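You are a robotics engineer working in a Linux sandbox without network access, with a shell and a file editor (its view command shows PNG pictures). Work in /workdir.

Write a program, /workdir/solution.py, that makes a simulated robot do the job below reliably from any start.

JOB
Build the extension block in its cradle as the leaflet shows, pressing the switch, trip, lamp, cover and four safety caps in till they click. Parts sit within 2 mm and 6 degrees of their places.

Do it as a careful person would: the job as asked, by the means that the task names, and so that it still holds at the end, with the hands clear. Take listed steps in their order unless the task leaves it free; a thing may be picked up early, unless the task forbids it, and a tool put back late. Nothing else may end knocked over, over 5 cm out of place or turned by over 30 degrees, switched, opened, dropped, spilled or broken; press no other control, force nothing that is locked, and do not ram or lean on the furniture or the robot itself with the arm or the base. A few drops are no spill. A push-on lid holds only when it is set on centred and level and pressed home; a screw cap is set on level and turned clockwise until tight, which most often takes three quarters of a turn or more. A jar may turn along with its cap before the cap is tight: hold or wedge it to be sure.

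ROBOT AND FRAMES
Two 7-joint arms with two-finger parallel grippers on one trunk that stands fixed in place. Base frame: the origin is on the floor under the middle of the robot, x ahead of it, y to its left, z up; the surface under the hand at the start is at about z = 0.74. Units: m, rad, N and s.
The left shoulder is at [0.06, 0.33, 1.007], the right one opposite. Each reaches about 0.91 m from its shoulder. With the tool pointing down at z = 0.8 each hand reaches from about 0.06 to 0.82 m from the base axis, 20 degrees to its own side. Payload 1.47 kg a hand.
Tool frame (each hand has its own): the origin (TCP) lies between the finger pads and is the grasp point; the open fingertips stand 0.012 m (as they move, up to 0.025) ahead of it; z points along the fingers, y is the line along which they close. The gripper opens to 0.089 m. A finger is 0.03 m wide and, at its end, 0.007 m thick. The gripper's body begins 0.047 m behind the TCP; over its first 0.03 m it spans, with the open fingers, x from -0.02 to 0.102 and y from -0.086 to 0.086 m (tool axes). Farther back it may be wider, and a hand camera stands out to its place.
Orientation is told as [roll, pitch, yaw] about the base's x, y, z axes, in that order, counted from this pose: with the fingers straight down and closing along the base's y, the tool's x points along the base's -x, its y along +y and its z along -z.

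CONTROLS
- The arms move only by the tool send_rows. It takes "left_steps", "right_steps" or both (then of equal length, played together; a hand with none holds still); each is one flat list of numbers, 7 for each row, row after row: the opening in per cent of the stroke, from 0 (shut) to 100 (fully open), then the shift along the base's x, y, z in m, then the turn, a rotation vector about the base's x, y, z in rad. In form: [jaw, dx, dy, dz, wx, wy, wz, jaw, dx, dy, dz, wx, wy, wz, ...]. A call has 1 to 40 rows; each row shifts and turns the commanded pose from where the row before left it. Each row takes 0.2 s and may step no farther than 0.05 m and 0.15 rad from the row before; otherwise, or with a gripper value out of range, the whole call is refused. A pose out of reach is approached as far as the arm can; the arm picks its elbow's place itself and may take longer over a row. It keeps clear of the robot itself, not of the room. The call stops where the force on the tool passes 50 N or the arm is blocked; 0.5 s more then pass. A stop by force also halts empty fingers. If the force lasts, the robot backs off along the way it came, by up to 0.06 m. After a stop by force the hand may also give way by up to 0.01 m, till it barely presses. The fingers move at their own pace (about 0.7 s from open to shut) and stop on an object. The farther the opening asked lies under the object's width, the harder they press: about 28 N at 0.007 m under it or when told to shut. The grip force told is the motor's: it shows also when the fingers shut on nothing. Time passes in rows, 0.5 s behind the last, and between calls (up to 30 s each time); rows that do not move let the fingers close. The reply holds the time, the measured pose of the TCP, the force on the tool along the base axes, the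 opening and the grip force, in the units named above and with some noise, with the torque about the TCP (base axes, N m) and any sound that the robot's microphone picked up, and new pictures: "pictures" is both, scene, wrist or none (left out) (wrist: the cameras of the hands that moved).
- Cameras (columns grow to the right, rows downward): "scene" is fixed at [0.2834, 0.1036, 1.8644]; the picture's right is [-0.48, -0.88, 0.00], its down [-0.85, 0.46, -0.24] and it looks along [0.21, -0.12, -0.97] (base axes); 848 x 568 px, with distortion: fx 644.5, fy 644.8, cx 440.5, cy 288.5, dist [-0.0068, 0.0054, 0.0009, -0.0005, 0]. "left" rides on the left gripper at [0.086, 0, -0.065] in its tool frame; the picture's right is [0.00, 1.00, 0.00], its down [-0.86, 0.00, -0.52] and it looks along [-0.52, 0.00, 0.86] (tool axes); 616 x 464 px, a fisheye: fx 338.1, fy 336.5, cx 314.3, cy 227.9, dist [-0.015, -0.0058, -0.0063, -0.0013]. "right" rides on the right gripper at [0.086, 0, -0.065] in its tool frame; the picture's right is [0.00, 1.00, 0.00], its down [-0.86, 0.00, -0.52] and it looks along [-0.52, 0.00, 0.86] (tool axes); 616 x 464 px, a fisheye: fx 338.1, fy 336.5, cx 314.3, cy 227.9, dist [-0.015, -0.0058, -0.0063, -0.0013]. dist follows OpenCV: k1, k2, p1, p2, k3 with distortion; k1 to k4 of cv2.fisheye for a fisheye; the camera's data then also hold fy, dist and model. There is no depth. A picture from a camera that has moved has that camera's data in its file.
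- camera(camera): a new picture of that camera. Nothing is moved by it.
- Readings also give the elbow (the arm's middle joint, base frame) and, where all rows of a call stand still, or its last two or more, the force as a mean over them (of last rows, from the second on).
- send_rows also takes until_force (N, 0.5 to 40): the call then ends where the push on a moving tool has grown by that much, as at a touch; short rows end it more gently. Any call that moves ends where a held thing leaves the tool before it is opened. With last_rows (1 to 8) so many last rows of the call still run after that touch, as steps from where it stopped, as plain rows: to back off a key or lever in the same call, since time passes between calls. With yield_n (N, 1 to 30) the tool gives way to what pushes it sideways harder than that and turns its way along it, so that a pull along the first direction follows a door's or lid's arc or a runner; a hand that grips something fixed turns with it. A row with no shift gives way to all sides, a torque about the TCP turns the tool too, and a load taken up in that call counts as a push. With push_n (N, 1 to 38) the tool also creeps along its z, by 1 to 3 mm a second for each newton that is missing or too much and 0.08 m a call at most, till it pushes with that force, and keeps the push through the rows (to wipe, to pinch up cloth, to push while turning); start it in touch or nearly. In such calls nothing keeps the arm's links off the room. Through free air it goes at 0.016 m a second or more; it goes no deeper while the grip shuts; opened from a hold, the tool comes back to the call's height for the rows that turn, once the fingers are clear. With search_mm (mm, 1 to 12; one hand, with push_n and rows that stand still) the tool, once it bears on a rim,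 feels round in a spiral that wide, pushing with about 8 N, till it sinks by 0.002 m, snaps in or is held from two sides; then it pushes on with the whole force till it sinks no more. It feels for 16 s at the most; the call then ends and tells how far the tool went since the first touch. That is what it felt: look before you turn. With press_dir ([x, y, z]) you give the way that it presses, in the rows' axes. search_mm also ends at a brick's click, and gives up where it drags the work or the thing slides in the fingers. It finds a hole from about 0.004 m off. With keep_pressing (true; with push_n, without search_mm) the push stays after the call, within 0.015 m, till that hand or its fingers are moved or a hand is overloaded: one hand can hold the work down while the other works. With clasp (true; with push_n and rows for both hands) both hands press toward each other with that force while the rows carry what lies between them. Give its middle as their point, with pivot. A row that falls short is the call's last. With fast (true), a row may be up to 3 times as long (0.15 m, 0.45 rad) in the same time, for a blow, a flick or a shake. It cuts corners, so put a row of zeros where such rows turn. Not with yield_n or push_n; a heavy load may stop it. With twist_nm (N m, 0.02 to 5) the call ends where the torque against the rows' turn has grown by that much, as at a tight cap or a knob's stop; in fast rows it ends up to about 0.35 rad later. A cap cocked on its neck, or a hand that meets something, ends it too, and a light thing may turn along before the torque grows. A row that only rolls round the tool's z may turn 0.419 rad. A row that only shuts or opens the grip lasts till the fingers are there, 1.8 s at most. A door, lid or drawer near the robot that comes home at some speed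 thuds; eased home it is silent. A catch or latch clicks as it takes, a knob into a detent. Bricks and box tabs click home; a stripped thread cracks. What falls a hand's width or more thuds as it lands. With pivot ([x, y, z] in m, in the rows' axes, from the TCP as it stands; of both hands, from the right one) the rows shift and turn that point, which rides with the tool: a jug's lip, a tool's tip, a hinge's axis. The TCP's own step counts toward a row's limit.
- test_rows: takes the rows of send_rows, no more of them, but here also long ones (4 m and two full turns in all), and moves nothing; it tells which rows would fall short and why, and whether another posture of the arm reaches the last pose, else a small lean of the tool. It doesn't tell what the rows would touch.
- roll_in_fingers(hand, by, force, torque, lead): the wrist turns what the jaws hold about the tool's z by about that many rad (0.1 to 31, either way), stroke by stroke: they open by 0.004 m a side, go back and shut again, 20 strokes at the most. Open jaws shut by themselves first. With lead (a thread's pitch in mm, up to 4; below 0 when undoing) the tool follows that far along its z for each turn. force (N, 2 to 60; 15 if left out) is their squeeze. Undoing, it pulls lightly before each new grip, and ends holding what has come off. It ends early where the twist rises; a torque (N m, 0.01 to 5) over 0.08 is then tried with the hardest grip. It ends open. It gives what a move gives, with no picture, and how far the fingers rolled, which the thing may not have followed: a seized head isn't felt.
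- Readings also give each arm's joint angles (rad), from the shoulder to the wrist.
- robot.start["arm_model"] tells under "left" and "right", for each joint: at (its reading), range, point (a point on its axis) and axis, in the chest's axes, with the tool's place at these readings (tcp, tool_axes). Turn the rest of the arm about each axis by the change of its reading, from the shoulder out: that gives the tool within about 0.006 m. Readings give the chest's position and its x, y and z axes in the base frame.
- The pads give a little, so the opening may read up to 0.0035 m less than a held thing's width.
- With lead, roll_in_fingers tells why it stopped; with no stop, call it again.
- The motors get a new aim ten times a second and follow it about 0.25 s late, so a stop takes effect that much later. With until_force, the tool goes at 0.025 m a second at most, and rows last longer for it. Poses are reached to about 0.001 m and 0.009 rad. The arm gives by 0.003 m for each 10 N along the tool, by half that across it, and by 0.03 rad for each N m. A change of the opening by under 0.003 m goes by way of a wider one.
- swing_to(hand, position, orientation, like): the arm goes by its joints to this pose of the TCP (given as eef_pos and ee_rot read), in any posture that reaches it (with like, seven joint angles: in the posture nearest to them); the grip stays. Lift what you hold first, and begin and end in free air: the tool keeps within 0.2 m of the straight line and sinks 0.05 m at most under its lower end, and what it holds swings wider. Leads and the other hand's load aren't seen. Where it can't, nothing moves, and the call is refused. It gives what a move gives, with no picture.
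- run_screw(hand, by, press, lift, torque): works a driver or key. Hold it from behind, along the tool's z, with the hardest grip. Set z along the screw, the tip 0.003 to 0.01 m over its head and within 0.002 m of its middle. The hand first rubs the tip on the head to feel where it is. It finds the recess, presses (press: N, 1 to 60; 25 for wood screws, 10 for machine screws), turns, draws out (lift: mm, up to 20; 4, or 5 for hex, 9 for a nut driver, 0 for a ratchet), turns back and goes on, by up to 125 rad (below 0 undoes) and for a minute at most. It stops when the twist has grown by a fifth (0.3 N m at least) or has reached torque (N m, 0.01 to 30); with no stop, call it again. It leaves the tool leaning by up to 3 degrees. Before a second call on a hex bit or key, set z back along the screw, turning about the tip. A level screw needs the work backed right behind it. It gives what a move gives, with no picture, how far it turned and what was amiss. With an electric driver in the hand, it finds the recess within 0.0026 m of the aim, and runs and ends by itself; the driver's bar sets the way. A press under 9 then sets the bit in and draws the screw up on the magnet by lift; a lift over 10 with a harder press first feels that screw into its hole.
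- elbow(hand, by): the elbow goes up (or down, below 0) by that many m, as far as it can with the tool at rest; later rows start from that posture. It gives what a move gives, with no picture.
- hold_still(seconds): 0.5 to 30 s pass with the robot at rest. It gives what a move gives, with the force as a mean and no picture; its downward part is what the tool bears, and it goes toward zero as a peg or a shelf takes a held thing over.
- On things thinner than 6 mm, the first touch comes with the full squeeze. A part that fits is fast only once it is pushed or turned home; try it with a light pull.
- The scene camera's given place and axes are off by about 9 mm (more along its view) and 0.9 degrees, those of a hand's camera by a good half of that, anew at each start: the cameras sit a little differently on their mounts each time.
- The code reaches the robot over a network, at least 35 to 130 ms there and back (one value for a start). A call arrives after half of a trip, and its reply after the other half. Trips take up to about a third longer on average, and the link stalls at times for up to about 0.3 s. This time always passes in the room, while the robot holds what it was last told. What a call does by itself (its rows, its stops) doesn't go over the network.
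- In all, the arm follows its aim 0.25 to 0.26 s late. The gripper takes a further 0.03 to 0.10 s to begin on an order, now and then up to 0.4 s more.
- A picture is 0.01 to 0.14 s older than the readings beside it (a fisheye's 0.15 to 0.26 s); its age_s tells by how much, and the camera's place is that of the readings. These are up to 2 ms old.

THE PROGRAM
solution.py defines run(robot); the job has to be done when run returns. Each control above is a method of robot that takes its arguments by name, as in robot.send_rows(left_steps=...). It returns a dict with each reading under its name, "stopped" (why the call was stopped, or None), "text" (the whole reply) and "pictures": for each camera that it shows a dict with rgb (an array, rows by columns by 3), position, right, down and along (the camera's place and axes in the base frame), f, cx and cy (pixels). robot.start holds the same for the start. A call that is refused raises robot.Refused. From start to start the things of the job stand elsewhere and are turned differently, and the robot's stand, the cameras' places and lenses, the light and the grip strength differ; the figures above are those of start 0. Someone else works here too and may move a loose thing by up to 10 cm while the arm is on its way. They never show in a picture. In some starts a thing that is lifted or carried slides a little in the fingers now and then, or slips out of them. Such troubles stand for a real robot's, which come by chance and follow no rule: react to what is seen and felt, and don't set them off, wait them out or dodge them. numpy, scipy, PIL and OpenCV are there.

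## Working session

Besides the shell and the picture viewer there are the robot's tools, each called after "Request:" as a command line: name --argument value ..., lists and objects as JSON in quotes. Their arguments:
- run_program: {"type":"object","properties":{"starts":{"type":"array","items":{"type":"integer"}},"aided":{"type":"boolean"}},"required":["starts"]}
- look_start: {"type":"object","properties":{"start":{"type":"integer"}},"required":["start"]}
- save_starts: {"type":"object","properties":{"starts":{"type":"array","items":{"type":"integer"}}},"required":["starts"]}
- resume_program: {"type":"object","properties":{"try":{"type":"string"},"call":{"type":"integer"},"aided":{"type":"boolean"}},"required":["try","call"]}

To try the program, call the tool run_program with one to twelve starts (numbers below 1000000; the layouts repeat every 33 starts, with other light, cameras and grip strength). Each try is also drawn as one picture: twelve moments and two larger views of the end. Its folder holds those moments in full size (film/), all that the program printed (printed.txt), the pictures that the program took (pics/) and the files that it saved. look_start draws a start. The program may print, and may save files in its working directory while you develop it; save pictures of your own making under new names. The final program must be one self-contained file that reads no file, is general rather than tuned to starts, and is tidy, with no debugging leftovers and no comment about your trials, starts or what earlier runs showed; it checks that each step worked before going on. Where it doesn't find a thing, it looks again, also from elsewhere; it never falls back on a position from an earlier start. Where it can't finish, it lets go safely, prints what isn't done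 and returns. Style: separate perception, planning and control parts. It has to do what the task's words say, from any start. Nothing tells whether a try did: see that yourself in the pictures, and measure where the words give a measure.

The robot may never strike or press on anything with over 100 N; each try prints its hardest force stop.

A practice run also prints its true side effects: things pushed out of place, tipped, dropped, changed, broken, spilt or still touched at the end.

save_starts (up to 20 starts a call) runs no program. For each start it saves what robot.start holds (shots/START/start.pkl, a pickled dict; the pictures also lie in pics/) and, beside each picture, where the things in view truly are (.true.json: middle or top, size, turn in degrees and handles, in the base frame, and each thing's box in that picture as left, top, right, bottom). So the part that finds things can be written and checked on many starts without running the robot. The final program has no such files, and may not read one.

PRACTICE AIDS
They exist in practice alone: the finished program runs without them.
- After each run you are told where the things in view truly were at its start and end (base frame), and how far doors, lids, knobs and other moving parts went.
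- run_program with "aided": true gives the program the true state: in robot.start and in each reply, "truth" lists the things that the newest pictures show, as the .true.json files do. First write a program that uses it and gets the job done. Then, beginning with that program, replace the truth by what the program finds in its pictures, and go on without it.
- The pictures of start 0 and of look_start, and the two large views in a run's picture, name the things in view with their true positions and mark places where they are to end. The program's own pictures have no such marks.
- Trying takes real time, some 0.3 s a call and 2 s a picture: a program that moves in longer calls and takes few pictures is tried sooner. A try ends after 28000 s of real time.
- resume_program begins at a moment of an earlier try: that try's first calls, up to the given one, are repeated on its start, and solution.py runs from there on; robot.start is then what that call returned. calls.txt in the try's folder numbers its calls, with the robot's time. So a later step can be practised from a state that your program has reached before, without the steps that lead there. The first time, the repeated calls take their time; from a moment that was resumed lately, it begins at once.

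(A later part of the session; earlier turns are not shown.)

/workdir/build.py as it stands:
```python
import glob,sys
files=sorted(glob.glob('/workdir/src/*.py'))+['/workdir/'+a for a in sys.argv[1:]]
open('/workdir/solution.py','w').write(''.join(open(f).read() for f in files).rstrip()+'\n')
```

```bash
cd /workdir && cat src/60_grasps.py src/65_plans.py src/67_routes.py
```

```text
# ======================================================================================
# Planning: ways to hold a part
# ======================================================================================

STROKE = 0.089
STANDOFF = 0.035


class Grasps:
    """Tool poses in a part's frame, each with the width between the pads and the weakness of the hold."""

    def __init__(self, rows):
        self.poses, self.widths, self.weakness = map(np.array, zip(*rows))

    def boxes(self, chosen):
        """Middles and half sizes of boxes round all that the gripper sweeps as it comes in and shuts."""
        widths = self.widths[chosen]
        shift = np.stack([0 * widths, widths / 2, fingertip_lead(widths)], axis=-1)
        corners = [(np.array([shape.low, shape.high + LEAST_SPARE * Y]) + shift[:, None]) * (1, side, 1)
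                   for shape in (FINGER, KNUCKLE) for side in BOTH]
        corners += [np.array([s.corners.min(axis=0), s.corners.max(axis=0)]) + 0 * shift[:, None] for s in PALM.solids]
        corners = np.stack(corners, axis=1)
        corners[:, :, 0, 2] -= STANDOFF
        return corners.mean(axis=2), np.ptp(corners, axis=2) / 2

    def gaps(self, first, second):
        """The least gap between two grippers, for pairs of grasps."""
        poses, boxes, gaps = (self.poses[first], self.poses[second]), (self.boxes(first), self.boxes(second)), []
        for k in range(2):
            relative = np.linalg.solve(poses[k], poses[1 - k])
            middles = apply_all(relative, boxes[1 - k][0])
            halves = boxes[1 - k][1] @ np.abs(np.swapaxes(relative[:, :3, :3], 1, 2))
            own_middles, own_halves = (values[:, :, None] for values in boxes[k])
            gaps.append((np.abs(own_middles - middles[:, None]) - own_halves - halves[:, None]).max(axis=-1))
        return np.maximum(gaps[0], np.swapaxes(gaps[1], 1, 2)).min(axis=(1, 2))


def pinches(points, offset):
    """The sound pinches of points (tool axes, from the part's middle) with the pads' middle at that x."""
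    half_pad = FINGER.solids[0].corners[:, 0].max()
    near = points[np.abs(points[:, 0] - offset) < half_pad + 0.0025]
    if len(near) == 0:
        return
    for tip in near[:, 2].min() + np.array([3, 4, 5, 6.5, 8, 10, 12, 14, 17, 20, 24]) * MM:
        if tip > min(near[:, 2].max() + 0.003, points[:, 2].min() + 0.06):
            break
        between = near[near[:, 2] < tip + 0.0015]
        faces = between[:, 1].min(), between[:, 1].max()
        inset = np.minimum(tip - between[:, 2], half_pad - np.abs(between[:, 0] - offset))
        touching = [(inset > 0) & (np.abs(between[:, 1] - face) < 0.45 * MM) for face in faces]
        if not all(side.any() for side in touching) or faces[1] - faces[0] > STROKE - 0.012:
            continue
        low = np.max([between[side, ::2].min(axis=0) for side in touching], axis=0)
        high = np.min([between[side, ::2].max(axis=0) for side in touching], axis=0)
        opposed = ((between[:, ::2] > low - 1.5 * MM) & (between[:, ::2] < high + 1.5 * MM)).all(axis=1)
        bite = min(inset[side & opposed].max(initial=0) for side in touching)
        if bite > 0.002:
            middle, patch = (low + high) / 2, np.clip(norm(high - low), 0.003, 0.012)
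            yield tip, faces, 0.008 / max(norm(high - low), 0.004) + norm(middle) / 3 / patch + (0.0045 / bite) ** 2 + abs(middle[0] - offset) / 0.02


@functools.cache
def grasps_of(kind):
    """Pinches across each axis of a part, from every side, with the camera either way round."""
    shape, rows = kind.shape, []
    for closing, angle in itertools.product((X, Y, Z), np.arange(24) * np.pi / 12):
        ahead = turn(closing * angle) @ perpendicular(closing)
        axes = pose_of(np.transpose([np.cross(closing, ahead), closing, ahead]), shape.middle)
        points = apply(inverse(axes), shape.cloud)
        step = 0.01 if np.ptp(points[:, 0]) > 0.08 else 0.006
        count = int((np.abs(points[:, 0]).max() + 0.011) / step)
        for offset in np.arange(-count, count + 1) * step:
            for tip, (left, right), weakness in pinches(points, offset):
                origin = offset, (left + right) / 2, tip - fingertip_lead(right - left)
                rows += [(axes @ pose_of(np.diag([s, s, 1.0]), origin), right - left, weakness) for s in BOTH]
    return Grasps(rows)


# ======================================================================================
# Planning: how a part gets from where it lies to its seat
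# ======================================================================================

Stance = collections.namedtuple("Stance", "hand pose tool width")
Stance.__doc__ = "Which hand holds a part, the poses of the part and of the tool, and the width between the pads."
Plan = collections.namedtuple("Plan", "cost pick handover place seats")

DRAG_COST, REGRASP_COST, HANDOVER_COST, SAME_REST_COST = 1, 4, 5, 15
DRAG_SHARE, LONGEST_DRAG = 0.8, 0.26  # a dragged part follows the fingertips by this share of their way
DRAG_STEPS = np.outer(BOTH, (0, 4, 8, 12, 16, 20, 25, 35, 50, 80, 120, 170, 230, 300, 370, 440)).ravel()[1:] * MM
DRAG_SHIFTS = np.array(list(itertools.product(DRAG_STEPS, repeat=2)))
FINGERTIPS = Grasps([(pose @ pose_of(TOOL_DOWN @ turn(pitch * Y)) @ pose_of(position=(aside, 0, -fingertip_lead(0))), 0, abs(aside) / 0.01)
                     for pose in turned_copies(np.eye(4), 12) for s in BOTH
                     for pitch, aside in ((0, 0), (0, 0.01 * s), (0.3 * s, 0.0146 * s), (0.6 * s, 0.0146 * s))])
MEETING_PLACE = np.array([0.44, 0, 0.87])
WITHDRAWAL, PRESS_GAP = 0.11, 0.005


def resembles(tools, other):
    """Which tool poses differ little from another."""
    return (norm(tools[..., :3, 3] - other[:3, 3]) < 0.025) & (np.sum(tools[..., :3, :3] * other[:3, :3], axis=(-1, -2)) > 2.85)


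class Station:
    """Where a part is taken up or set down: what that costs for each hand, pose of the part, and grasp."""

    def __init__(self, planner, relief, grasps, poses, easy_tilt, extra=0.0):
        self.arms, self.grasps, self.poses = planner.arms, grasps, np.array(poses)
        tilts = np.arccos(np.clip(-self.poses[:, 2, :3] @ grasps.poses[:, :3, 2].T, -1, 1))
        self.pose_of, self.grasp_of = np.nonzero(tilts < min(1.1, 2.2 * easy_tilt))
        self.tools = self.poses[self.pose_of] @ grasps.poses[self.grasp_of]
        self.efforts = ((tilts / easy_tilt) ** 2 + extra)[self.pose_of, self.grasp_of]
        self.costs = self.efforts + [arm.strain(self.tools) for arm in self.arms]
        near = np.isfinite(self.costs).any(axis=0)
        self.costs[:, near] += relief.crowding(self.tools[near], grasps.widths[self.grasp_of[near]])
        for hand, tool in planner.failures:
            self.costs[hand, resembles(self.tools, tool)] += 2

    def by_grasp(self):
        """The least cost for each hand and grasp."""
        least = np.full((len(self.arms), len(self.grasps.widths)), np.inf)
        for hand, costs in enumerate(self.costs):
            np.minimum.at(least[hand], self.grasp_of, costs)
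        return least

    def stance(self, hand, grasp):
        """The best stance with a grasp that the arm can really take; those that it cannot are struck out."""
        options = np.flatnonzero(self.grasp_of == grasp)
        best = options[np.argmin(self.costs[hand, options])]
        tool = self.tools[best]
        if np.isfinite(self.costs[hand, best]):
            if self.arms[hand].reaches(tool, backed(tool, STANDOFF), shifted(tool, 0.08 * Z)):
                return Stance(hand, self.poses[self.pose_of[best]], tool, self.grasps.widths[grasp])
            self.costs[hand, resembles(self.tools, tool)] = np.inf
        return None


def cheapest(stations, hands=(0, 1)):
    """The cheapest way for one hand to serve all the stations with one grasp: its cost and its stances."""
    for _ in range(60):
        totals = (stations[0].grasps.weakness + sum(station.by_grasp() for station in stations))[list(hands)]
        hand, grasp = np.unravel_index(np.argmin(totals), totals.shape)
        if np.isinf(totals[hand, grasp]):
            break
        stances = [station.stance(hands[hand], grasp) for station in stations]
        if all(stances):
            return totals[hand, grasp], stances
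    return np.inf, [None] * len(stations)


class Planner:
    """Chooses hands, grasps and the places in between."""

    def __init__(self, bench, arms):
        self.bench, self.arms = bench, arms
        self.failures = []

    def _source(self, kind, pose, relief):
        """A part that lies a little askew may be pinched as if it lay square. A blade on its side has to be;
        one that stands may also be pinched with a lean."""
        options, centre = [(twin, 0) for twin in pose @ kind.twins[:3 if kind.round else 1]], kind.centre(pose)
        for twin, _ in list(options):
            for axis in twin[:3, :3].T[np.abs(twin[2, :3]) < 0.75]:
                square = about(centre, shortest_turn(axis, unit(axis * (1, 1, 0)))) @ twin
                moved = norm(apply(square, kind.shape.corners) - apply(twin, kind.shape.corners)).max()
                if 0.3 * MM < moved < (0.007 if kind.slender else 0.0035):
                    options.append((square, 0.5 + (moved / 0.004) ** 2))
        if kind.slender and abs(pose[2, 2]) < 0.5:
            options = [option for option in options if abs(option[0][2, 2]) < 0.05]
        elif kind.slender and abs(pose[2, 2]) > 0.9:
            options += [(about(centre, turn(lean * pose[:3, 0])) @ pose, 1.5) for lean in (-0.22, 0.22)]
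        poses, extra = zip(*options)
        return Station(self, relief, grasps_of(kind), poses, 0.6, np.c_[list(extra)])

    def _mat(self, kind, rest, near, relief):
        spots = relief.free_spots(kind, rest, near)
        return Station(self, relief, grasps_of(kind), np.reshape(spots, (-1, 4, 4)), 0.6)

    def _direct(self, source, target, extra, seats):
        cost, (pick, place) = cheapest([source, target])
        return Plan(cost + extra, pick, None, place, seats)

    def _handed_over(self, source, target, extra, seats, bound):
        """The best plan under a bound in which one hand takes the part up and the other sets it down."""
        grasps, best = source.grasps, Plan(bound, None, None, None, seats)
        for giver, taker in ((0, 1), (1, 0)):
            costs = [grasps.weakness + station.by_grasp()[hand] for station, hand in ((source, giver), (target, taker))]
            first, second = (np.argsort(cost)[:800] for cost in costs)
            totals = (costs[0][first, None] + costs[1][second] + extra + HANDOVER_COST).ravel()
            pairs = np.argsort(totals)[:min(np.sum(totals < best.cost), 150000)]
            pairs = np.array([first[pairs // len(second)], second[pairs % len(second)], pairs])
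            apart = (pair for some in np.array_split(pairs, pairs.shape[1] // 2000 + 1, axis=1)
                     for pair in some.T[grasps.gaps(*some[:2]) > 0.003])
            for given, taken, pair in itertools.islice(apart, 300):
                pick, place = source.stance(giver, given), target.stance(taker, taken)
                handover = pick and place and self._meeting(pick, place)
                if handover:
                    best = Plan(totals[pair], pick, handover, place, seats)
                    break
        return best if best.pick else best._replace(cost=np.inf)

    def _meeting(self, pick, place):
        """Stances in the air for the two grasps: each hand on its own side, the taker's camera looking down."""
        grasps = np.array([inverse(stance.pose) @ stance.tool for stance in (pick, place)])
        wrists = backed(grasps, Arm.WRIST)[:, :3, 3]
        level = shortest_turn(unit(wrists[0] - wrists[1]) * (place.hand - pick.hand), Y)
        middle = grasps[:, :3, 3].mean(axis=0)
        rotations = [turn(X * lean) @ turn(Y * roll) @ level for lean in (0, -0.35, 0.35) for roll in np.arange(16) * np.pi / 8]
        poses = np.array([pose_of(rotation, MEETING_PLACE - rotation @ middle) for rotation in rotations])
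        tools = poses[:, None] @ grasps
        costs = (tools[:, 1] @ NOMINAL_MOUNT)[:, 2, 2] + np.sum(np.square(1 + tools[:, :, 2, 2]), axis=1)
        costs += sum(self.arms[stance.hand].strain(tools[:, k]) for k, stance in enumerate((pick, place)))
        relief = self.bench.relief()
        lifts = np.max([relief.lift(tools[:, k], hand_cloud(STROKE)) for k in range(2)] + [0 * costs], axis=0)
        for best in np.argsort(costs + 10 * lifts)[:12]:
            pose = shifted(poses[best], lifts[best] * Z)
            stances = [Stance(stance.hand, pose, pose @ grasp, stance.width) for stance, grasp in zip((pick, place), grasps)]
            if all(self.arms[s.hand].reaches(s.tool, backed(s.tool, WITHDRAWAL)) for s in stances):
                return stances
        return None

    def seat(self, kind, seat, relief):
        grasps = grasps_of(kind)
        return Station(self, relief, grasps, self.bench.shell @ seat @ kind.twins, 0.38, grasps.weakness / 2)

    def plan(self, part, seat, without=()):
        """The best next move of a part: into its seat, or else to a place from where it gets there."""
        kind, relief = part.kind, self.bench.relief(but=[part, *without])
        source, target = self._source(kind, part.pose, relief), self.seat(kind, seat, relief)
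        plans = [self._direct(source, target, 0, True)]
        if plans[0].cost > REGRASP_COST + 3:
            near = (self.bench.shell @ seat)[:2, 3] * (1, 0.5)
            upright = self._mat(kind, kind.rests[0], near, relief)
            extra = REGRASP_COST + cheapest([target])[0]
            plans.append(self._direct(source, upright, extra, False))
            plans.append(self._handed_over(source, target, 0, True, min(plan.cost for plan in plans)))
            plans.append(self._handed_over(source, upright, extra, False, min(plan.cost for plan in plans)))
            if min(plan.cost for plan in plans) > SAME_REST_COST + extra:
                plans.append(self._direct(source, self._mat(kind, kind.nearest_rest(part.pose), near, relief), SAME_REST_COST + extra, False))
        best = min(plans, key=lambda plan: plan.cost)
        return best if np.isfinite(best.cost) else None

    def clearing(self, part):
        """A plan that takes a part out of the way, to the mat."""
        relief = self.bench.relief(but=[part])
        mat = self._mat(part.kind, part.kind.nearest_rest(part.pose), part.centre[:2], self.bench.relief())
        plan = self._direct(self._source(part.kind, part.pose, relief), mat, 0, False)
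        return plan if plan.pick else None

    def _ease(self, kind, pose, shifts, relief):
        """What it would cost to take up a part that lies level, after each of some shifts."""
        bare = self._source(kind, pose, Relief(floor=apply(pose, kind.shape.corners)[:, 2].min()))
        weakness, widths = (values[bare.grasp_of] for values in (bare.grasps.weakness, bare.grasps.widths))
        costs = np.full(len(shifts), np.inf)
        for best in np.argsort(weakness + bare.costs.min(axis=0))[:40]:
            tools = shifted(np.repeat(bare.tools[[best]], len(shifts), axis=0), shifts)
            strain = np.min([arm.strain(tools) for arm in self.arms], axis=0)
            costs = np.minimum(costs, weakness[best] + bare.efforts[best] + strain + relief.crowding(tools, np.full(len(tools), widths[best])))
        return costs

    def dragging(self, part):
        """Stances between which shut fingertips draw a low, hemmed-in part to where it is much easier to take up."""
        kind, relief, shell = part.kind, self.bench.relief(but=[part]), self.bench.shell
        rest, cloud = kind.nearest_rest(part.pose), apply(part.pose, kind.shape.cloud)
        here = self._source(kind, part.pose, relief)
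        budget = min((here.grasps.weakness + here.by_grasp()).min(), 25) - DRAG_COST - (kind.centre(rest)[2] / 0.0025) ** 2
        if budget < 2:
            return None
        ground = ground_level(shell, cloud).min()
        rest = shifted(rest, (*part.centre[:2], ground))
        shifts = relief.slides(kind.shape, part.pose, rest, DRAG_SHIFTS @ shell[:3, :2].T)
        shifts = shifts[ground_level(shell, part.centre + shifts) == ground]
        costs = self._ease(kind, rest, shifts, relief) + 8 * norm(shifts)
        top = pose_of(shell[:3, :3], cloud[np.argmax(cloud[:, 2] - 0.2 * norm(cloud[:, :2] - part.centre[:2]))])
        for best in np.argsort(costs)[:min(10, np.sum(costs < budget))]:
            stroke = shifts[best] * min(1 / DRAG_SHARE, LONGEST_DRAG / norm(shifts[best]))
            way = [top, *line(top, shifted(top, stroke), 0.03)]
            cost, stances = cheapest([Station(self, relief, FINGERTIPS, [pose], 0.6) for pose in way])
            if costs[best] + cost / len(way) / 2 < budget:
                return stances[0], stances[-1]
        return None

    def release(self, hand, load, width):
        """A stance in which a hand can lay what it holds on the mat."""
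        relief, kind = self.bench.relief(), load.kind
        rests = (kind.rests[:, None] @ kind.twins[::max(1, len(kind.twins) // 4)]).reshape(-1, 4, 4)
        hanging = pose_of(TOOL_DOWN) @ load.pose
        hanging = shifted(hanging, -np.r_[kind.centre(hanging)[:2], apply(hanging, kind.shape.corners)[:, 2].min()])
        options = [(shifted(spot, Z * drop), 2 - spot[2, 2] + 500 * drop + 10 * (rest is hanging)) for rest in (*rests, hanging)
                   for spot in relief.free_spots(kind, rest, MEETING_PLACE[:2]) for drop in (0, 0.004)]
        poses, extra = [pose for pose, _ in options], [cost for _, cost in options]
        grasp = Grasps([(inverse(load.pose), width, 0)])
        return cheapest([Station(self, relief, grasp, np.reshape(poses, (-1, 4, 4)), 0.6, np.c_[extra])], (hand,))[1][0]

    def pressing(self, point):
        """A stance in which shut fingers press straight down on a point of what is seated."""
        grasp = Grasps([(pose_of(TOOL_DOWN, fingertip_lead(0) * Z), 0, 0)])
        poses = shifted(turned_copies(pose_of(self.bench.shell[:3, :3]), 12), point + PRESS_GAP * Z)
        return cheapest([Station(self, self.bench.relief(), grasp, poses, 0.6)])[1][0]

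    def spare(self, part, stance):
        """How much wider than a part the jaws should open as they come in."""
        spares = np.array([0.012, 0.008, LEAST_SPARE]).clip(0, STROKE - stance.width)
        crowding = self.bench.relief(but=[part]).crowding(np.array([stance.tool] * 3), np.full(3, stance.width), spares)
        return spares[np.argmin(crowding + (0, 0.4, 1.6))]


# ======================================================================================
# Planning: ways through the air, and places to look from
# ======================================================================================

STRIDE = 0.04


def routes(arm, joints, start, goal, cloud, relief):
    """Ways over everything to a goal, the best first: each a rise, and the poses from there on."""
    posture = arm.posture(goal, margin=-0.2)
    if posture is None:
        return
    blend, angle = arm.attitudes(start, joints, goal, posture)
    ways = []
    for pull in (0, 0.08, 0.18):
        first, last = (shifted(pose, -X * np.clip(pose[0, 3] - 0.45, 0, pull)) for pose in (start, goal))
        way = last[:3, 3] - first[:3, 3]
        shares = np.linspace(0, 1, 2 + int(max(norm(way) / STRIDE, angle / 0.115)))
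        poses = [pose_of(blend(share), first[:3, 3] + share * way) for share in shares]
        poses = np.array([start, *line(start, first, STRIDE), *poses, *line(last, goal, STRIDE)] if pull else poses)
        lifts = relief.lift(poses, cloud)
        poses[:, 2, 3] = poses[:, 2, 3].clip((poses[:, 2, 3] + lifts)[lifts > 0].max(initial=0))
        ways.append((lifts.max().clip(0) + 0.3 * pull, poses))
    for _, poses in sorted(ways, key=lambda way: way[0]):
        rise = line(start, poses[0], 0.025) if poses[0, 2, 3] > start[2, 3] else []
        yield rise, list(poses[1:]) + ([poses[-1], *line(poses[-1], goal, 0.025)] if poses[-1, 2, 3] > goal[2, 3] else [])


def camera_pose(point, distance, rotation):
    """The tool pose with that attitude from which the camera looks straight at a point."""
    return pose_of(rotation, point - rotation @ apply(NOMINAL_MOUNT, distance * Z))


def viewpoints(arm, relief, screens, point, distance, heading):
    """Two tool poses that see a point past the screens from different sides, the first from near a heading."""
    bearing = np.arctan2(*(point - arm.shoulder)[1::-1])
    looks = np.array(list(itertools.product(np.array([0.4, 1.0, 1.7, 2.3, 2.9, -2.3, -1.7, -1.0, -0.4]),
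                                            (0, -0.3, -0.55, 0.3), (0, 0.03, 0.07))))
    tools = np.array([camera_pose(point, distance + farther, attitude(bearing + arm.outward * yaw, pitch))
                      for yaw, pitch, farther in looks])
    costs = arm.strain(tools) / 2 + 2 * np.abs(looks[:, 1]) + 20 * looks[:, 2]
    sight_lines = np.array([pose_of(rotation, point) for rotation in (tools @ NOMINAL_MOUNT)[:, :3, :3]])
    costs += 2 * (screens.lift(sight_lines, np.outer(np.arange(0.003, 0.07, 0.002), -Z), aside=0, above=0) > 0)
    costs[relief.lift(tools, hand_cloud(STROKE), aside=12, above=12) > 0] = np.inf
    chosen, wishes = [], 0.5 * np.abs(np.angle(np.exp(1j * (looks[:, 0] - heading))))
    for _ in range(2):
        best = next((k for k in np.argsort(costs + wishes)[:30] if np.isfinite(costs[k]) and arm.reaches(tools[k])), None)
        if best is not None:
            chosen.append(tools[best])
            wishes = 2.5 * np.abs(np.abs(looks[:, 0] - looks[best, 0]) - 1.3)
    return chosen
```

```bash
cd /workdir && cat src/70_hand.py src/80_fitter.py
```

```text
# ======================================================================================
# Control: the hands
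# ======================================================================================

SHUT = 0.0015
MOST_ROWS = 40
OPEN_AIR = np.array([(0.5, 0.3, 0.94), (0.52, 0.3, 1.02), (0.43, 0.33, 0.92)])
ROW_GRAIN = np.repeat([1e-4, 1e-3], 3)  # rows are sent in steps that the robot takes without rounding


class Setback(Exception):
    """A step did not work out; the scene has to be looked at again."""


class Link:
    """The robot, with its hands, its latest readings and how many latches it has heard take and let go."""

    def __init__(self, robot):
        self.robot, self.readings = robot, robot.start
        self.hands = [Hand(self, index) for index in range(2)]
        self.clicks = self.pops = 0

    def call(self, control, **arguments):
        try:
            self.readings = getattr(self.robot, control)(**arguments)
        except self.robot.Refused as refusal:
            raise Setback(f"{control} was refused: {refusal}") from None
        if self.readings["stopped"]:
            for hand in self.hands:
                hand.aim = hand.pose
        sounds = str(self.readings.get("heard"))
        self.clicks += sounds.count("snap") + sounds.count("click")
        self.pops += sounds.count("pop")
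        return self.readings


class Hand:
    """Moves one tool and keeps track of the pose and opening that it was told, and of what it holds."""

    def __init__(self, link, index):
        self.link, self.index, self.side = link, index, ("left", "right")[index]
        self.arm = Arm(link.robot.start, self.side)
        self.mount = NOMINAL_MOUNT
        self.aim, self.jaw, self.load = self.pose, STROKE, None

    @property
    def pose(self):
        return tool_pose(self.link.readings, self.side)

    @property
    def joints(self):
        return np.array(self.link.readings[f"{self.side}_joint angles"])

    @property
    def opening(self):
        return self.link.readings[f"{self.side}_width"]

    @property
    def wound_up(self):
        """Whether the arm has drifted into a posture with little room left in its joints."""
        return np.abs(self.joints[[0, 2, 4]]).max() > 2

    def look(self):
        self.follow([self.aim] * 2, pictures="wrist")
        return View(self.link.readings["pictures"][self.side], self.pose, self.opening, self.mount)

    def set_jaw(self, opening):
        self.jaw = min(opening, STROKE)
        self.follow([self.aim])

    def _rows(self, poses):
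        """The argument that takes the tool through some poses, and the aims on the way."""
        rows, aims = [], [self.aim]
        for pose in poses:
            step = np.round(step_between(aims[-1], pose) / ROW_GRAIN) * ROW_GRAIN
            rows += [100 * self.jaw / STROKE, *step.tolist()]
            aims.append(nudged(aims[-1], step))
        return {f"{self.side}_steps": rows}, aims

    def can_follow(self, poses):
        rows = self._rows(poses[::-math.ceil(len(poses) / MOST_ROWS)][::-1])[0]
        return "short" not in self.link.robot.test_rows(**rows)["text"]

    def follow(self, poses, **options):
        """Sends the tool through the poses, a row each. Tells whether it came to the last."""
        for first in range(0, len(poses), MOST_ROWS):
            rows, aims = self._rows(poses[first:first + MOST_ROWS])
            reply = self.link.call("send_rows", **rows, **options)
            arrived = not reply["stopped"] and "out of reach" not in reply["text"]
            self.aim = aims[-1] if arrived else self.pose
            if "row's line" in str(reply["stopped"]):
                way = [pose for start, end in itertools.pairwise(aims) for pose in line(start, end, ROW_GRAIN[0])]
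                self.aim = way[np.argmin(norm(np.array(way)[:, :3, 3] - self.aim[:3, 3]))]
            if self.load and self.opening < SHUT:
                raise Setback(f"the {self.load.kind.name} slipped out of the fingers")
            if not arrived:
                return False
        return True

    def glide(self, goal, step=0.025, **options):
        """A straight move, by at most `step` a row."""
        return self.follow(line(self.aim, goal, step), **options)

    def swing(self, goal):
        """Goes to a pose by the joints, into the plainest posture. Tells whether the robot found a way."""
        angles = Rotation.from_matrix(goal[:3, :3] @ TOOL_DOWN).as_euler("xyz")
        try:
            reply = self.link.call("swing_to", hand=self.side, position=goal[:3, 3].tolist(),
                                   orientation=angles.tolist(), like=self.arm.posture(goal).tolist())
        except Setback:
            return False
        self.aim = self.pose if reply["stopped"] else goal
        return not reply["stopped"]


class Mover:
    """Takes a hand across the bench while the other one waits at its side."""

    def __init__(self, hands, bench, planner):
        self.hands, self.bench, self.planner = hands, bench, planner

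    def parking(self, hand):
        return pose_of(attitude(1.2 * hand.arm.outward), (0.33, 0.5 * hand.arm.outward, 0.97))

    def parked(self, hand):
        return norm(hand.aim[:3, 3] - self.parking(hand)[:3, 3]) < 0.02

    def park(self, hand):
        if not self.parked(hand):
            self.travel(hand, self.parking(hand), alone=False)

    def travel(self, hand, goal, jaw=None, alone=True):
        if not self.reach(hand, goal, jaw, alone):
            self.planner.failures.append((hand.index, goal))
            raise Setback(f"the {hand.side} arm found no way to its goal")

    def reach(self, hand, goal, jaw=None, alone=True):
        """Goes to a pose and sets the jaws on the way. Tells whether it got there."""
        if alone:
            self.park(self.hands[1 - hand.index])
        if not hand.wound_up and self._go(hand, goal, jaw) and not hand.wound_up:
            return True
        self._unwind(hand)
        return self._go(hand, goal, jaw)

    def _unwind(self, hand):
        """Takes the arm to an easy posture in open air; where it finds no way, with the tool turned straight down first."""
        places, rotation = OPEN_AIR * (1, hand.arm.outward, 1), hand.aim[:3, :3]
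        for place in places:
            if not self._go(hand, pose_of(rotation, place)):
                hand.glide(shifted(hand.aim, Z * max(0, place[2] - hand.aim[2, 3])))
            if any(hand.swing(pose_of(attitude(np.pi), end)) for end in places):
                return
            rotation = shortest_turn(rotation[:, 2], -Z) @ rotation

    def _go(self, hand, goal, jaw=None):
        other, jaw = self.hands[1 - hand.index], hand.jaw if jaw is None else jaw
        cloud = np.vstack([hand_cloud(hand.opening, hand.load), hand_cloud(max(jaw, hand.opening * bool(hand.load)))])
        relief = self.bench.relief(also=gripper(other.aim, other.opening))
        for rise, onward in routes(hand.arm, hand.joints, hand.aim, goal, cloud, relief):
            if hand.can_follow(rise + onward):
                if not hand.follow(rise):
                    break
                hand.jaw = jaw
                return hand.follow(onward)
        return False


# ======================================================================================
# Control: taking parts up, handing them over, and putting them in
# ======================================================================================

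GIVE = 0.0005  # metres that the aim has to go on for each newton of push
PROBES = [0, *(0.0012 * way for way in (X, -X, Y, -Y)), *(0.0015 * (s * X + t * Y) for s in BOTH for t in BOTH)]


class Fitter:
    """Carries out plans."""

    def __init__(self, hands, bench, planner, mover, scout):
        self.hands, self.bench, self.planner, self.mover, self.scout = hands, bench, planner, mover, scout
        self.link = hands[0].link
        self.meddled = False  # whether a part has been over the block and did not end in its seat

    def carry_out(self, part, plan, finder):
        """Moves a part as planned. Tells whether a click was heard as it went in."""
        hand, place = self.hands[plan.place.hand], inverse(self.bench.shell) @ plan.place.pose
        self._pick(part, plan.pick, finder)
        if plan.handover:
            self._hand_over(*plan.handover)
        self.meddled, clicks = plan.seats, self.link.clicks
        if not plan.seats:
            self._lower(hand, self._hover(hand, place))
        elif not any(self._insert(hand, self._hover(hand, place), probes) for probes in (PROBES[:5], PROBES)):
            self._fail(hand, plan.place.tool, f"the {part.kind.name} did not go into its seat")
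        self._let_go(hand, part)
        self.meddled = False
        return self.link.clicks > clicks

    def _fail(self, hand, tool, reason):
        self.planner.failures.append((hand.index, tool))
        raise Setback(reason)

    def _pick(self, part, stance, finder):
        hand = self.hands[stance.hand]
        self.mover.travel(hand, backed(stance.tool, STANDOFF), stance.width + self.planner.spare(part, stance))
        step, across = step_between(stance.tool, self.scout.recheck(part, hand, finder) @ stance.tool), stance.tool[:3, 0]
        step[3:] -= across * (step[3:] @ across)  # the pads square up a sideways lean by themselves
        self._seize(hand, part.kind, stance, nudged(stance.tool, step))
        self.bench.lose(part)

    def _seize(self, hand, kind, stance, tool):
        """Comes in along the fingers, feels for the ground under a flat part, shuts, and checks the width held."""
        opening, standoff = hand.jaw, backed(tool, STANDOFF)
        hand.follow([*line(hand.aim, standoff, 0.005), *line(standoff, tool, 0.005)], until_force=5)
        if norm(step_between(hand.pose, tool)[:3]) < 0.003:
            if apply(tool, hand_cloud(stance.width))[:, 2].min() < ground_level(self.bench.shell, tool[:3, 3]) + 0.003:
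                hand.glide(shifted(hand.aim, -0.005 * Z), 0.001, until_force=2.5)
            hand.set_jaw(0)
            if hand.opening > SHUT and abs(hand.opening - stance.width) < 0.0032:
                miss = apply(inverse(hand.pose), tool[:3, 3])
                hand.load = Part(kind, shifted(inverse(stance.tool) @ stance.pose, miss * (1, 0, 1)))
                return
            hand.set_jaw(opening)
        hand.glide(standoff, 0.01)
        self._fail(hand, tool, f"the fingers did not get hold of the {kind.name}")

    def _hand_over(self, giving, taking):
        giver, taker = self.hands[giving.hand], self.hands[taking.hand]
        self.mover.travel(giver, giving.tool)
        self.mover.travel(taker, backed(taking.tool, WITHDRAWAL), taking.width + 2 * LEAST_SPARE, alone=False)
        try:
            taker.glide(backed(taking.tool, STANDOFF))
            self.scout.check_load(giver, taker)
            grasp = inverse(taking.pose) @ taking.tool
            pair = Grasps([(inverse(giver.load.pose), giving.width, 0), (grasp, taking.width, 0)])
            if pair.gaps([0], [1])[0] < 0.001:
                raise Setback(f"the {giver.load.kind.name} has slid too far to be handed over")
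            self._seize(taker, giver.load.kind, taking, giver.pose @ giver.load.pose @ grasp)
            giver.load = None
            giver.set_jaw(giving.width + 2 * LEAST_SPARE)
        finally:
            empty = taker if giver.load else giver
            empty.glide(backed(empty.aim, WITHDRAWAL), 0.02)
            self.mover.park(empty)

    def _hover(self, hand, place):
        """Brings a part over a place in the shell's frame and trues it up there. Gives the tool's pose for that place."""
        relief, tool = self.bench.relief(), self.bench.shell @ place @ inverse(hand.load.pose)
        lift = max(0.022, relief.lift(tool[None], hand_cloud(hand.opening, hand.load), aside=8, above=8)[0])
        if norm(hand.aim[:3, 3] - tool[:3, 3]) > lift:
            self.mover.travel(hand, shifted(tool, lift * Z))
        else:
            hand.glide(shifted(tool, lift * Z), 0.01)
        slid = self.scout.check_load(hand)
        tool = self.bench.shell @ place @ inverse(hand.load.pose)
        if slid and np.isinf(self.bench.relief().crowding(tool[None], np.array([hand.opening]))[0]):
            raise Setback(f"the {hand.load.kind.name} has slid too far in the fingers")
        hand.glide(shifted(tool, lift * Z), 0.005)
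        return tool

    def _sink(self, hand, tool, force, step):
        """Goes straight down until it pushes with about that force. Gives the height left to the tool's goal."""
        bottom = min(tool[2, 3], hand.aim[2, 3]) - force * GIVE
        hand.glide(shifted(hand.aim, Z * (bottom - hand.aim[2, 3])), step, until_force=force)
        return hand.pose[2, 3] - tool[2, 3]

    def _lower(self, hand, tool):
        if self._sink(hand, tool, 3, 0.004) > 0.005:
            self._fail(hand, tool, f"something is in the way of the {hand.load.kind.name}")

    def _insert(self, hand, tool, probes):
        """Lowers a part and pushes it home; where it catches, it is lifted and tried a little aside. Tells whether it went in."""
        kind, clicks = hand.load.kind, self.link.clicks
        for probe in probes:
            if probe is not PROBES[0]:
                lifted = shifted(hand.aim, 0.004 * Z)
                hand.follow([lifted, shifted(tool, probe + Z * (lifted[2, 3] - tool[2, 3]))])
            if self._sink(hand, tool, 5, 0.004) < 0.003 or self._sink(hand, tool, 10, 0.002) < 0.003:
                for force in (8, 14, 19) if kind.clicks else (8,):
                    if force == 8 or self.link.clicks == clicks:
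                        hand.glide(shifted(hand.aim, Z * (hand.pose[2, 3] - force * GIVE - hand.aim[2, 3])), 0.002)
            if hand.pose[2, 3] - tool[2, 3] < 0.002 or self.link.clicks > clicks:
                return True
        hand.glide(shifted(hand.aim, Z * max(0.004, tool[2, 3] + 0.018 - hand.aim[2, 3])), 0.01)
        return False

    def _let_go(self, hand, part):
        """Takes the push off, opens a little and draws back."""
        hand.glide(hand.pose, 0.01)
        part.pose, hand.load = hand.pose @ hand.load.pose, None
        self.bench.loose.append(part)
        hand.set_jaw(hand.opening + LEAST_SPARE)
        hand.glide(backed(hand.aim, STANDOFF), 0.012)

    def press(self, kind, seat):
        """Presses with shut fingers on a part that lies in its seat. Tells whether that made a click."""
        clicks = self.link.clicks
        for point in apply(self.bench.shell @ seat, kind.press_points):
            stance = self.planner.pressing(point)
            if stance:
                hand, tool = self.hands[stance.hand], shifted(stance.tool, -PRESS_GAP * Z)
                self.mover.travel(hand, shifted(tool, 0.015 * Z), 0)
                self._sink(hand, tool, 16 if kind.clicks else 6, 0.002)
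                hand.glide(shifted(tool, 0.03 * Z), 0.01)
        return self.link.clicks > clicks

    def drag(self, part, start, end):
        """Presses lightly on a part with shut fingers and draws it along."""
        hand, shift = self.hands[start.hand], end.tool[:3, 3] - start.tool[:3, 3]
        self.planner.failures.append((hand.index, start.tool))
        self.mover.travel(hand, shifted(start.tool, 0.02 * Z), 0)
        if self._sink(hand, shifted(start.tool, -0.002 * Z), 3, 0.002) < 0.004:
            hand.glide(shifted(hand.aim, shift), 0.004, push_n=4, press_dir=[0, 0, -1])
            part.pose = shifted(part.pose, DRAG_SHARE * shift)
        hand.aim = shifted(hand.aim, Z * (hand.pose[2, 3] - hand.aim[2, 3]))
        hand.glide(shifted(hand.aim, 0.03 * Z), 0.01)

    def empty_hands(self):
        """Lays down on the mat whatever a hand still holds."""
        for hand in self.hands:
            if hand.load and hand.opening < SHUT:
                self.bench.last_seen[hand.load.kind] = np.r_[hand.pose[:2, 3], TABLE_TOP]
                hand.load = None
            if hand.load:
                stance = self.planner.release(hand.index, hand.load, hand.opening)
                if stance is None:
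                    raise Setback(f"there is no place to lay down the {hand.load.kind.name}")
                self._lower(hand, self._hover(hand, inverse(self.bench.shell) @ stance.pose))
                self._let_go(hand, Part(hand.load.kind, stance.pose))
```

```bash
cd /workdir && python build.py && cat > dev/lint.py <<'EOF'
import ast, re, collections, sys
src=open('/workdir/solution.py').read()
tree=ast.parse(src)
words=collections.Counter(re.findall(r'[A-Za-z_][A-Za-z_0-9]*', src))
names=set()
for n in ast.walk(tree):
    if isinstance(n,(ast.FunctionDef,ast.ClassDef)): names.add(n.name)
    if isinstance(n,ast.Attribute) and isinstance(n.ctx,ast.Store): names.add(n.attr)
    if isinstance(n,ast.Name) and isinstance(n.ctx,ast.Store): names.add(n.id)
    if isinstance(n,(ast.Import,ast.ImportFrom)): names|={a.asname or a.name for a in n.names}
    if isinstance(n,ast.arg): names.add(n.arg)
print('once:',sorted(n for n in names if words[n]<2))
loads={n.attr for n in ast.walk(tree) if isinstance(n,ast.Attribute) and isinstance(n.ctx,ast.Load)}
print('attrs never read:',sorted({n.attr for n in ast.walk(tree) if isinstance(n,ast.Attribute) and isinstance(n.ctx,ast.Store)}-loads))
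for f in ast.walk(tree):
    if isinstance(f,ast.FunctionDef):
        st={n.id for n in ast.walk(f) if isinstance(n,ast.Name) and isinstance(n.ctx,ast.Store)}|{a.arg for a in f.args.args}
        ld={n.id for n in ast.walk(f) if isinstance(n,ast.Name) and isinstance(n.ctx,ast.Load)}
        if st-ld-{'_','self'}: print(f.name,'unused',st-ld-{'_','self'})
L=src.split('\n')
print('lines',len(L),'>120:',sum(len(l)>120 for l in L))
for i,l in enumerate(L):
    if len(l)>120 and len(sys.argv)>1: print(i+1,len(l),l)
EOF
python dev/lint.py 1; grep -n "#" solution.py | grep -v "# ====" | cut -c1-170
```

```text
once: ['__doc__', 'edge_faces', 'run']
attrs never read: ['__doc__', 'edge_faces']
lines 2338 >120: 41
59 122     return (np.array([pose_of(turn(Z * 2 * np.pi * k / count)) for k in range(count)])[:, None] @ poses).reshape(-1, 4, 4)
261 122     + [box(WOOD, (x - 13, x + 13), (y - 17, y + 17), (0, 12)) for x, y in ((205, -23), (271, -23), (337, -23), (205, 42))]
271 125 LEAFLET = Shape([Solid(WHITE, [(210 * s, y, z) for s in BOTH for y, z in ((0, 0), (0, 6), (147, 261), (160, 0))])], pitch=30)
431 125 COVER_KIND = Kind("cover", COVER, [(0, 0, 15)], ((90, 0), (-90, 0), (180, 0)), symmetry=1, clicks=True, press_at=(-115, 122))
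670 121         squared = sum(np.square(plane - mean) / (5 * spread ** 2) for plane, mean, spread in zip(planes, look, look[3:]))
720 122         column, row = np.moveaxis(np.clip(self.view.project(points) + 0.5, 0, self.view.lens.size - 1).astype(int), -1, 0)
769 130             EDGE_SHARE * np.concatenate([e.weights for e in matches]), max(0.5, reach / 4), stiffness, step_between(pose, start)))
889 123         points = np.mgrid[area[0][0]:area[1][0]:self.CELL, area[0][1]:area[1][1]:self.CELL, 0:1][..., 0].transpose(1, 2, 0)
942 133         for scales, level, places, each in (((1.5, 1), True, 30, 4), ((2, 1.5, 1, 0.7), True, 16, 2), ((1, 0.7, 0.5), False, 16, 1)):
967 123             rolled = [about(free.centre, turn(roll * free.pose[:3, 0])) @ free.pose for roll in np.linspace(-0.9, 0.9, 11)]
990 122         loose = self.climb(kind, np.array([pose, *level]), (1, 1, 0.7, 0.7, 0.5, 0.4, 0.3, 0.2), level=False, stride=2)[0]
996 131         others = [pose for pose in self.spot(kind, (place - radius, place + radius), 2) if kind.offset(pose, part.pose)[0] > 0.006]
1026 125             return Sighting(self.sights, kind, refine(self.sights, kind.shape, start, turned_spring(IN_HAND, tool), reaches))
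1030 134         slid = [fitted(slide, COARSE_TO_FINE) for slide in slides] + [fitted((0, drop, 0), FINE) for drop in (0.0025, 0.0045, 0.0065)]
1044 121         """A big level thing that may have shifted: its pose, how many of its edge points were found, and their share."""
1071 128         return max(pose @ SHELL_KIND.twins, key=lambda twin: sum(s.at(apply(twin, behind), WOOD)[0].sum() for s in self.sights))
1300 140         for finger, knuckle, palm in ((FINGER_BULK.corners, KNUCKLE.corners, PALM.corners), (FINGER_BULK.cloud, KNUCKLE.cloud, PALM.cloud)):
1308 127                                        4 * tight.clip(0) / MM + 1.5 * (snug > 0) + 0.7 * (roomy > 0) + 0.4 * near.clip(0) / MM)
1390 149             yield tip, faces, 0.008 / max(norm(high - low), 0.004) + norm(middle) / 3 / patch + (0.0045 / bite) ** 2 + abs(middle[0] - offset) / 0.02
1422 139 FINGERTIPS = Grasps([(pose @ pose_of(TOOL_DOWN @ turn(pitch * Y)) @ pose_of(position=(aside, 0, -fingertip_lead(0))), 0, abs(aside) / 0.01)
1431 128     return (norm(tools[..., :3, 3] - other[:3, 3]) < 0.025) & (np.sum(tools[..., :3, :3] * other[:3, :3], axis=(-1, -2)) > 2.85)
1538 128         rotations = [turn(X * lean) @ turn(Y * roll) @ level for lean in (0, -0.35, 0.35) for roll in np.arange(16) * np.pi / 8]
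1547 125             stances = [Stance(stance.hand, pose, pose @ grasp, stance.width) for stance, grasp in zip((pick, place), grasps)]
1569 142                 plans.append(self._direct(source, self._mat(kind, kind.nearest_rest(part.pose), near, relief), SAME_REST_COST + extra, False))
1588 143             costs = np.minimum(costs, weakness[best] + bare.efforts[best] + strain + relief.crowding(tools, np.full(len(tools), widths[best])))
1596 123         budget = min((here.grasps.weakness + here.by_grasp()).min(), 25) - DRAG_COST - (kind.centre(rest)[2] / 0.0025) ** 2
1619 128         options = [(shifted(spot, Z * drop), 2 - spot[2, 2] + 500 * drop + 10 * (rest is hanging)) for rest in (*rests, hanging)
1663 122         yield rise, list(poses[1:]) + ([poses[-1], *line(poses[-1], goal, 0.025)] if poses[-1, 2, 3] > goal[2, 3] else [])
1684 122         best = next((k for k in np.argsort(costs + wishes)[:30] if np.isfinite(costs[k]) and arm.reaches(tools[k])), None)
1837 124         """Takes the arm to an easy posture in open air; where it finds no way, with the tool turned straight down first."""
1906 125                 own += self._look_from(hand, [camera_pose(point, distance, attitude(yaw, p)) for p in (pitch, pitch - 0.25)])
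1919 122         """Trues up a hand's camera; where a look is too far, it aims at the shell's nearer end or leans the other way."""
1924 131                                                         attitude(outward * yaw + aside, lean)) for lean, y, aside in choices], jaw)
1955 136             if other is not part and norm(other.centre - part.centre) < 0.05 + (other.kind.shape.size[0] + part.kind.shape.size[0]) / 2:
2027 130         finder = self._finder([view for x in (-0.08, 0.05) for view in self._look_at(apply(bench.shell, x * X + 0.02 * Z), 0.17)])
2039 125         pose = finder.find_upright(COVER_KIND if bench.covered else SHELL_KIND, bench.shell @ place, steps, steps, 4 * steps)
2082 122         step, across = step_between(stance.tool, self.scout.recheck(part, hand, finder) @ stance.tool), stance.tool[:3, 0]
2123 122         """Brings a part over a place in the shell's frame and trues it up there. Gives the tool's pose for that place."""
2148 130         """Lowers a part and pushes it home; where it catches, it is lifted and tried a little aside. Tells whether it went in."""
2267 121                    key=lambda part: part.centre[1] + 2 * (part in bench.on_block()) + 2 * kind.overlaps(goal, part.pose))
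2287 124         """A part counts as done once it has clicked or is seen in its seat; latches that are not home get pressed again."""
14:# Geometry: poses (4 x 4 matrices) and shapes made of convex solids
224:# What the things look like (millimetres, z up from each thing's foot)
256:# The board with the cradle and the holders, in the frame of the shell that lies in it.
270:# The leaflet on its stand, from the middle of its lower edge.
300:# One finger: y outward from the face of its pad, z back from its tip (negative).
303:# The room that a finger needs, with the last of its way in.
308:# The gripper's body with its camera and plug, and the wrist behind it, in the tool frame.
337:# The parts of the job, in the leaflet's order, and where they belong in the shell
447:# Perception: pictures, and fitting shapes to their edges
633:# Perception: what each pixel's colour speaks for
636:# Each colour lit, shaded and with a sheen: means and spreads of 100 log of red/green, blue/green and brightness.
733:# Perception: exact poses
861:# Perception: finding things
1089:# Planning: what an arm can reach
1190:# Planning: the bench as far as it is known, and where there is room on it
1333:# Planning: ways to hold a part
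1411:# Planning: how a part gets from where it lies to its seat
1419:DRAG_SHARE, LONGEST_DRAG = 0.8, 0.26  # a dragged part follows the fingertips by this share of their way
1639:# Planning: ways through the air, and places to look from
1692:# Control: the hands
1698:ROW_GRAIN = np.repeat([1e-4, 1e-3], 3)  # rows are sent in steps that the robot takes without rounding
1860:# Control: going to look
1863:# The point looked at (y outward), the tool's pitch and the camera's distance.
1865:# The tool's yaw and pitch, the camera's distance, the jaws' opening, and how far along the shell it looks.
1869:BLOCK_LEVELS = (0.015, 0.03)  # heights over the board at which a part can lie that has fallen on the block
2045:# Control: taking parts up, handing them over, and putting them in
2048:GIVE = 0.0005  # metres that the aim has to go on for each newton of push
2058:        self.meddled = False  # whether a part has been over the block and did not end in its seat
2083:        step[3:] -= across * (step[3:] @ across)  # the pads square up a sideways lean by themselves
2209:# The job
2249:            except (Setback, ValueError) as setback:  # a fit to pictures that show nothing ends in a ValueError
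```

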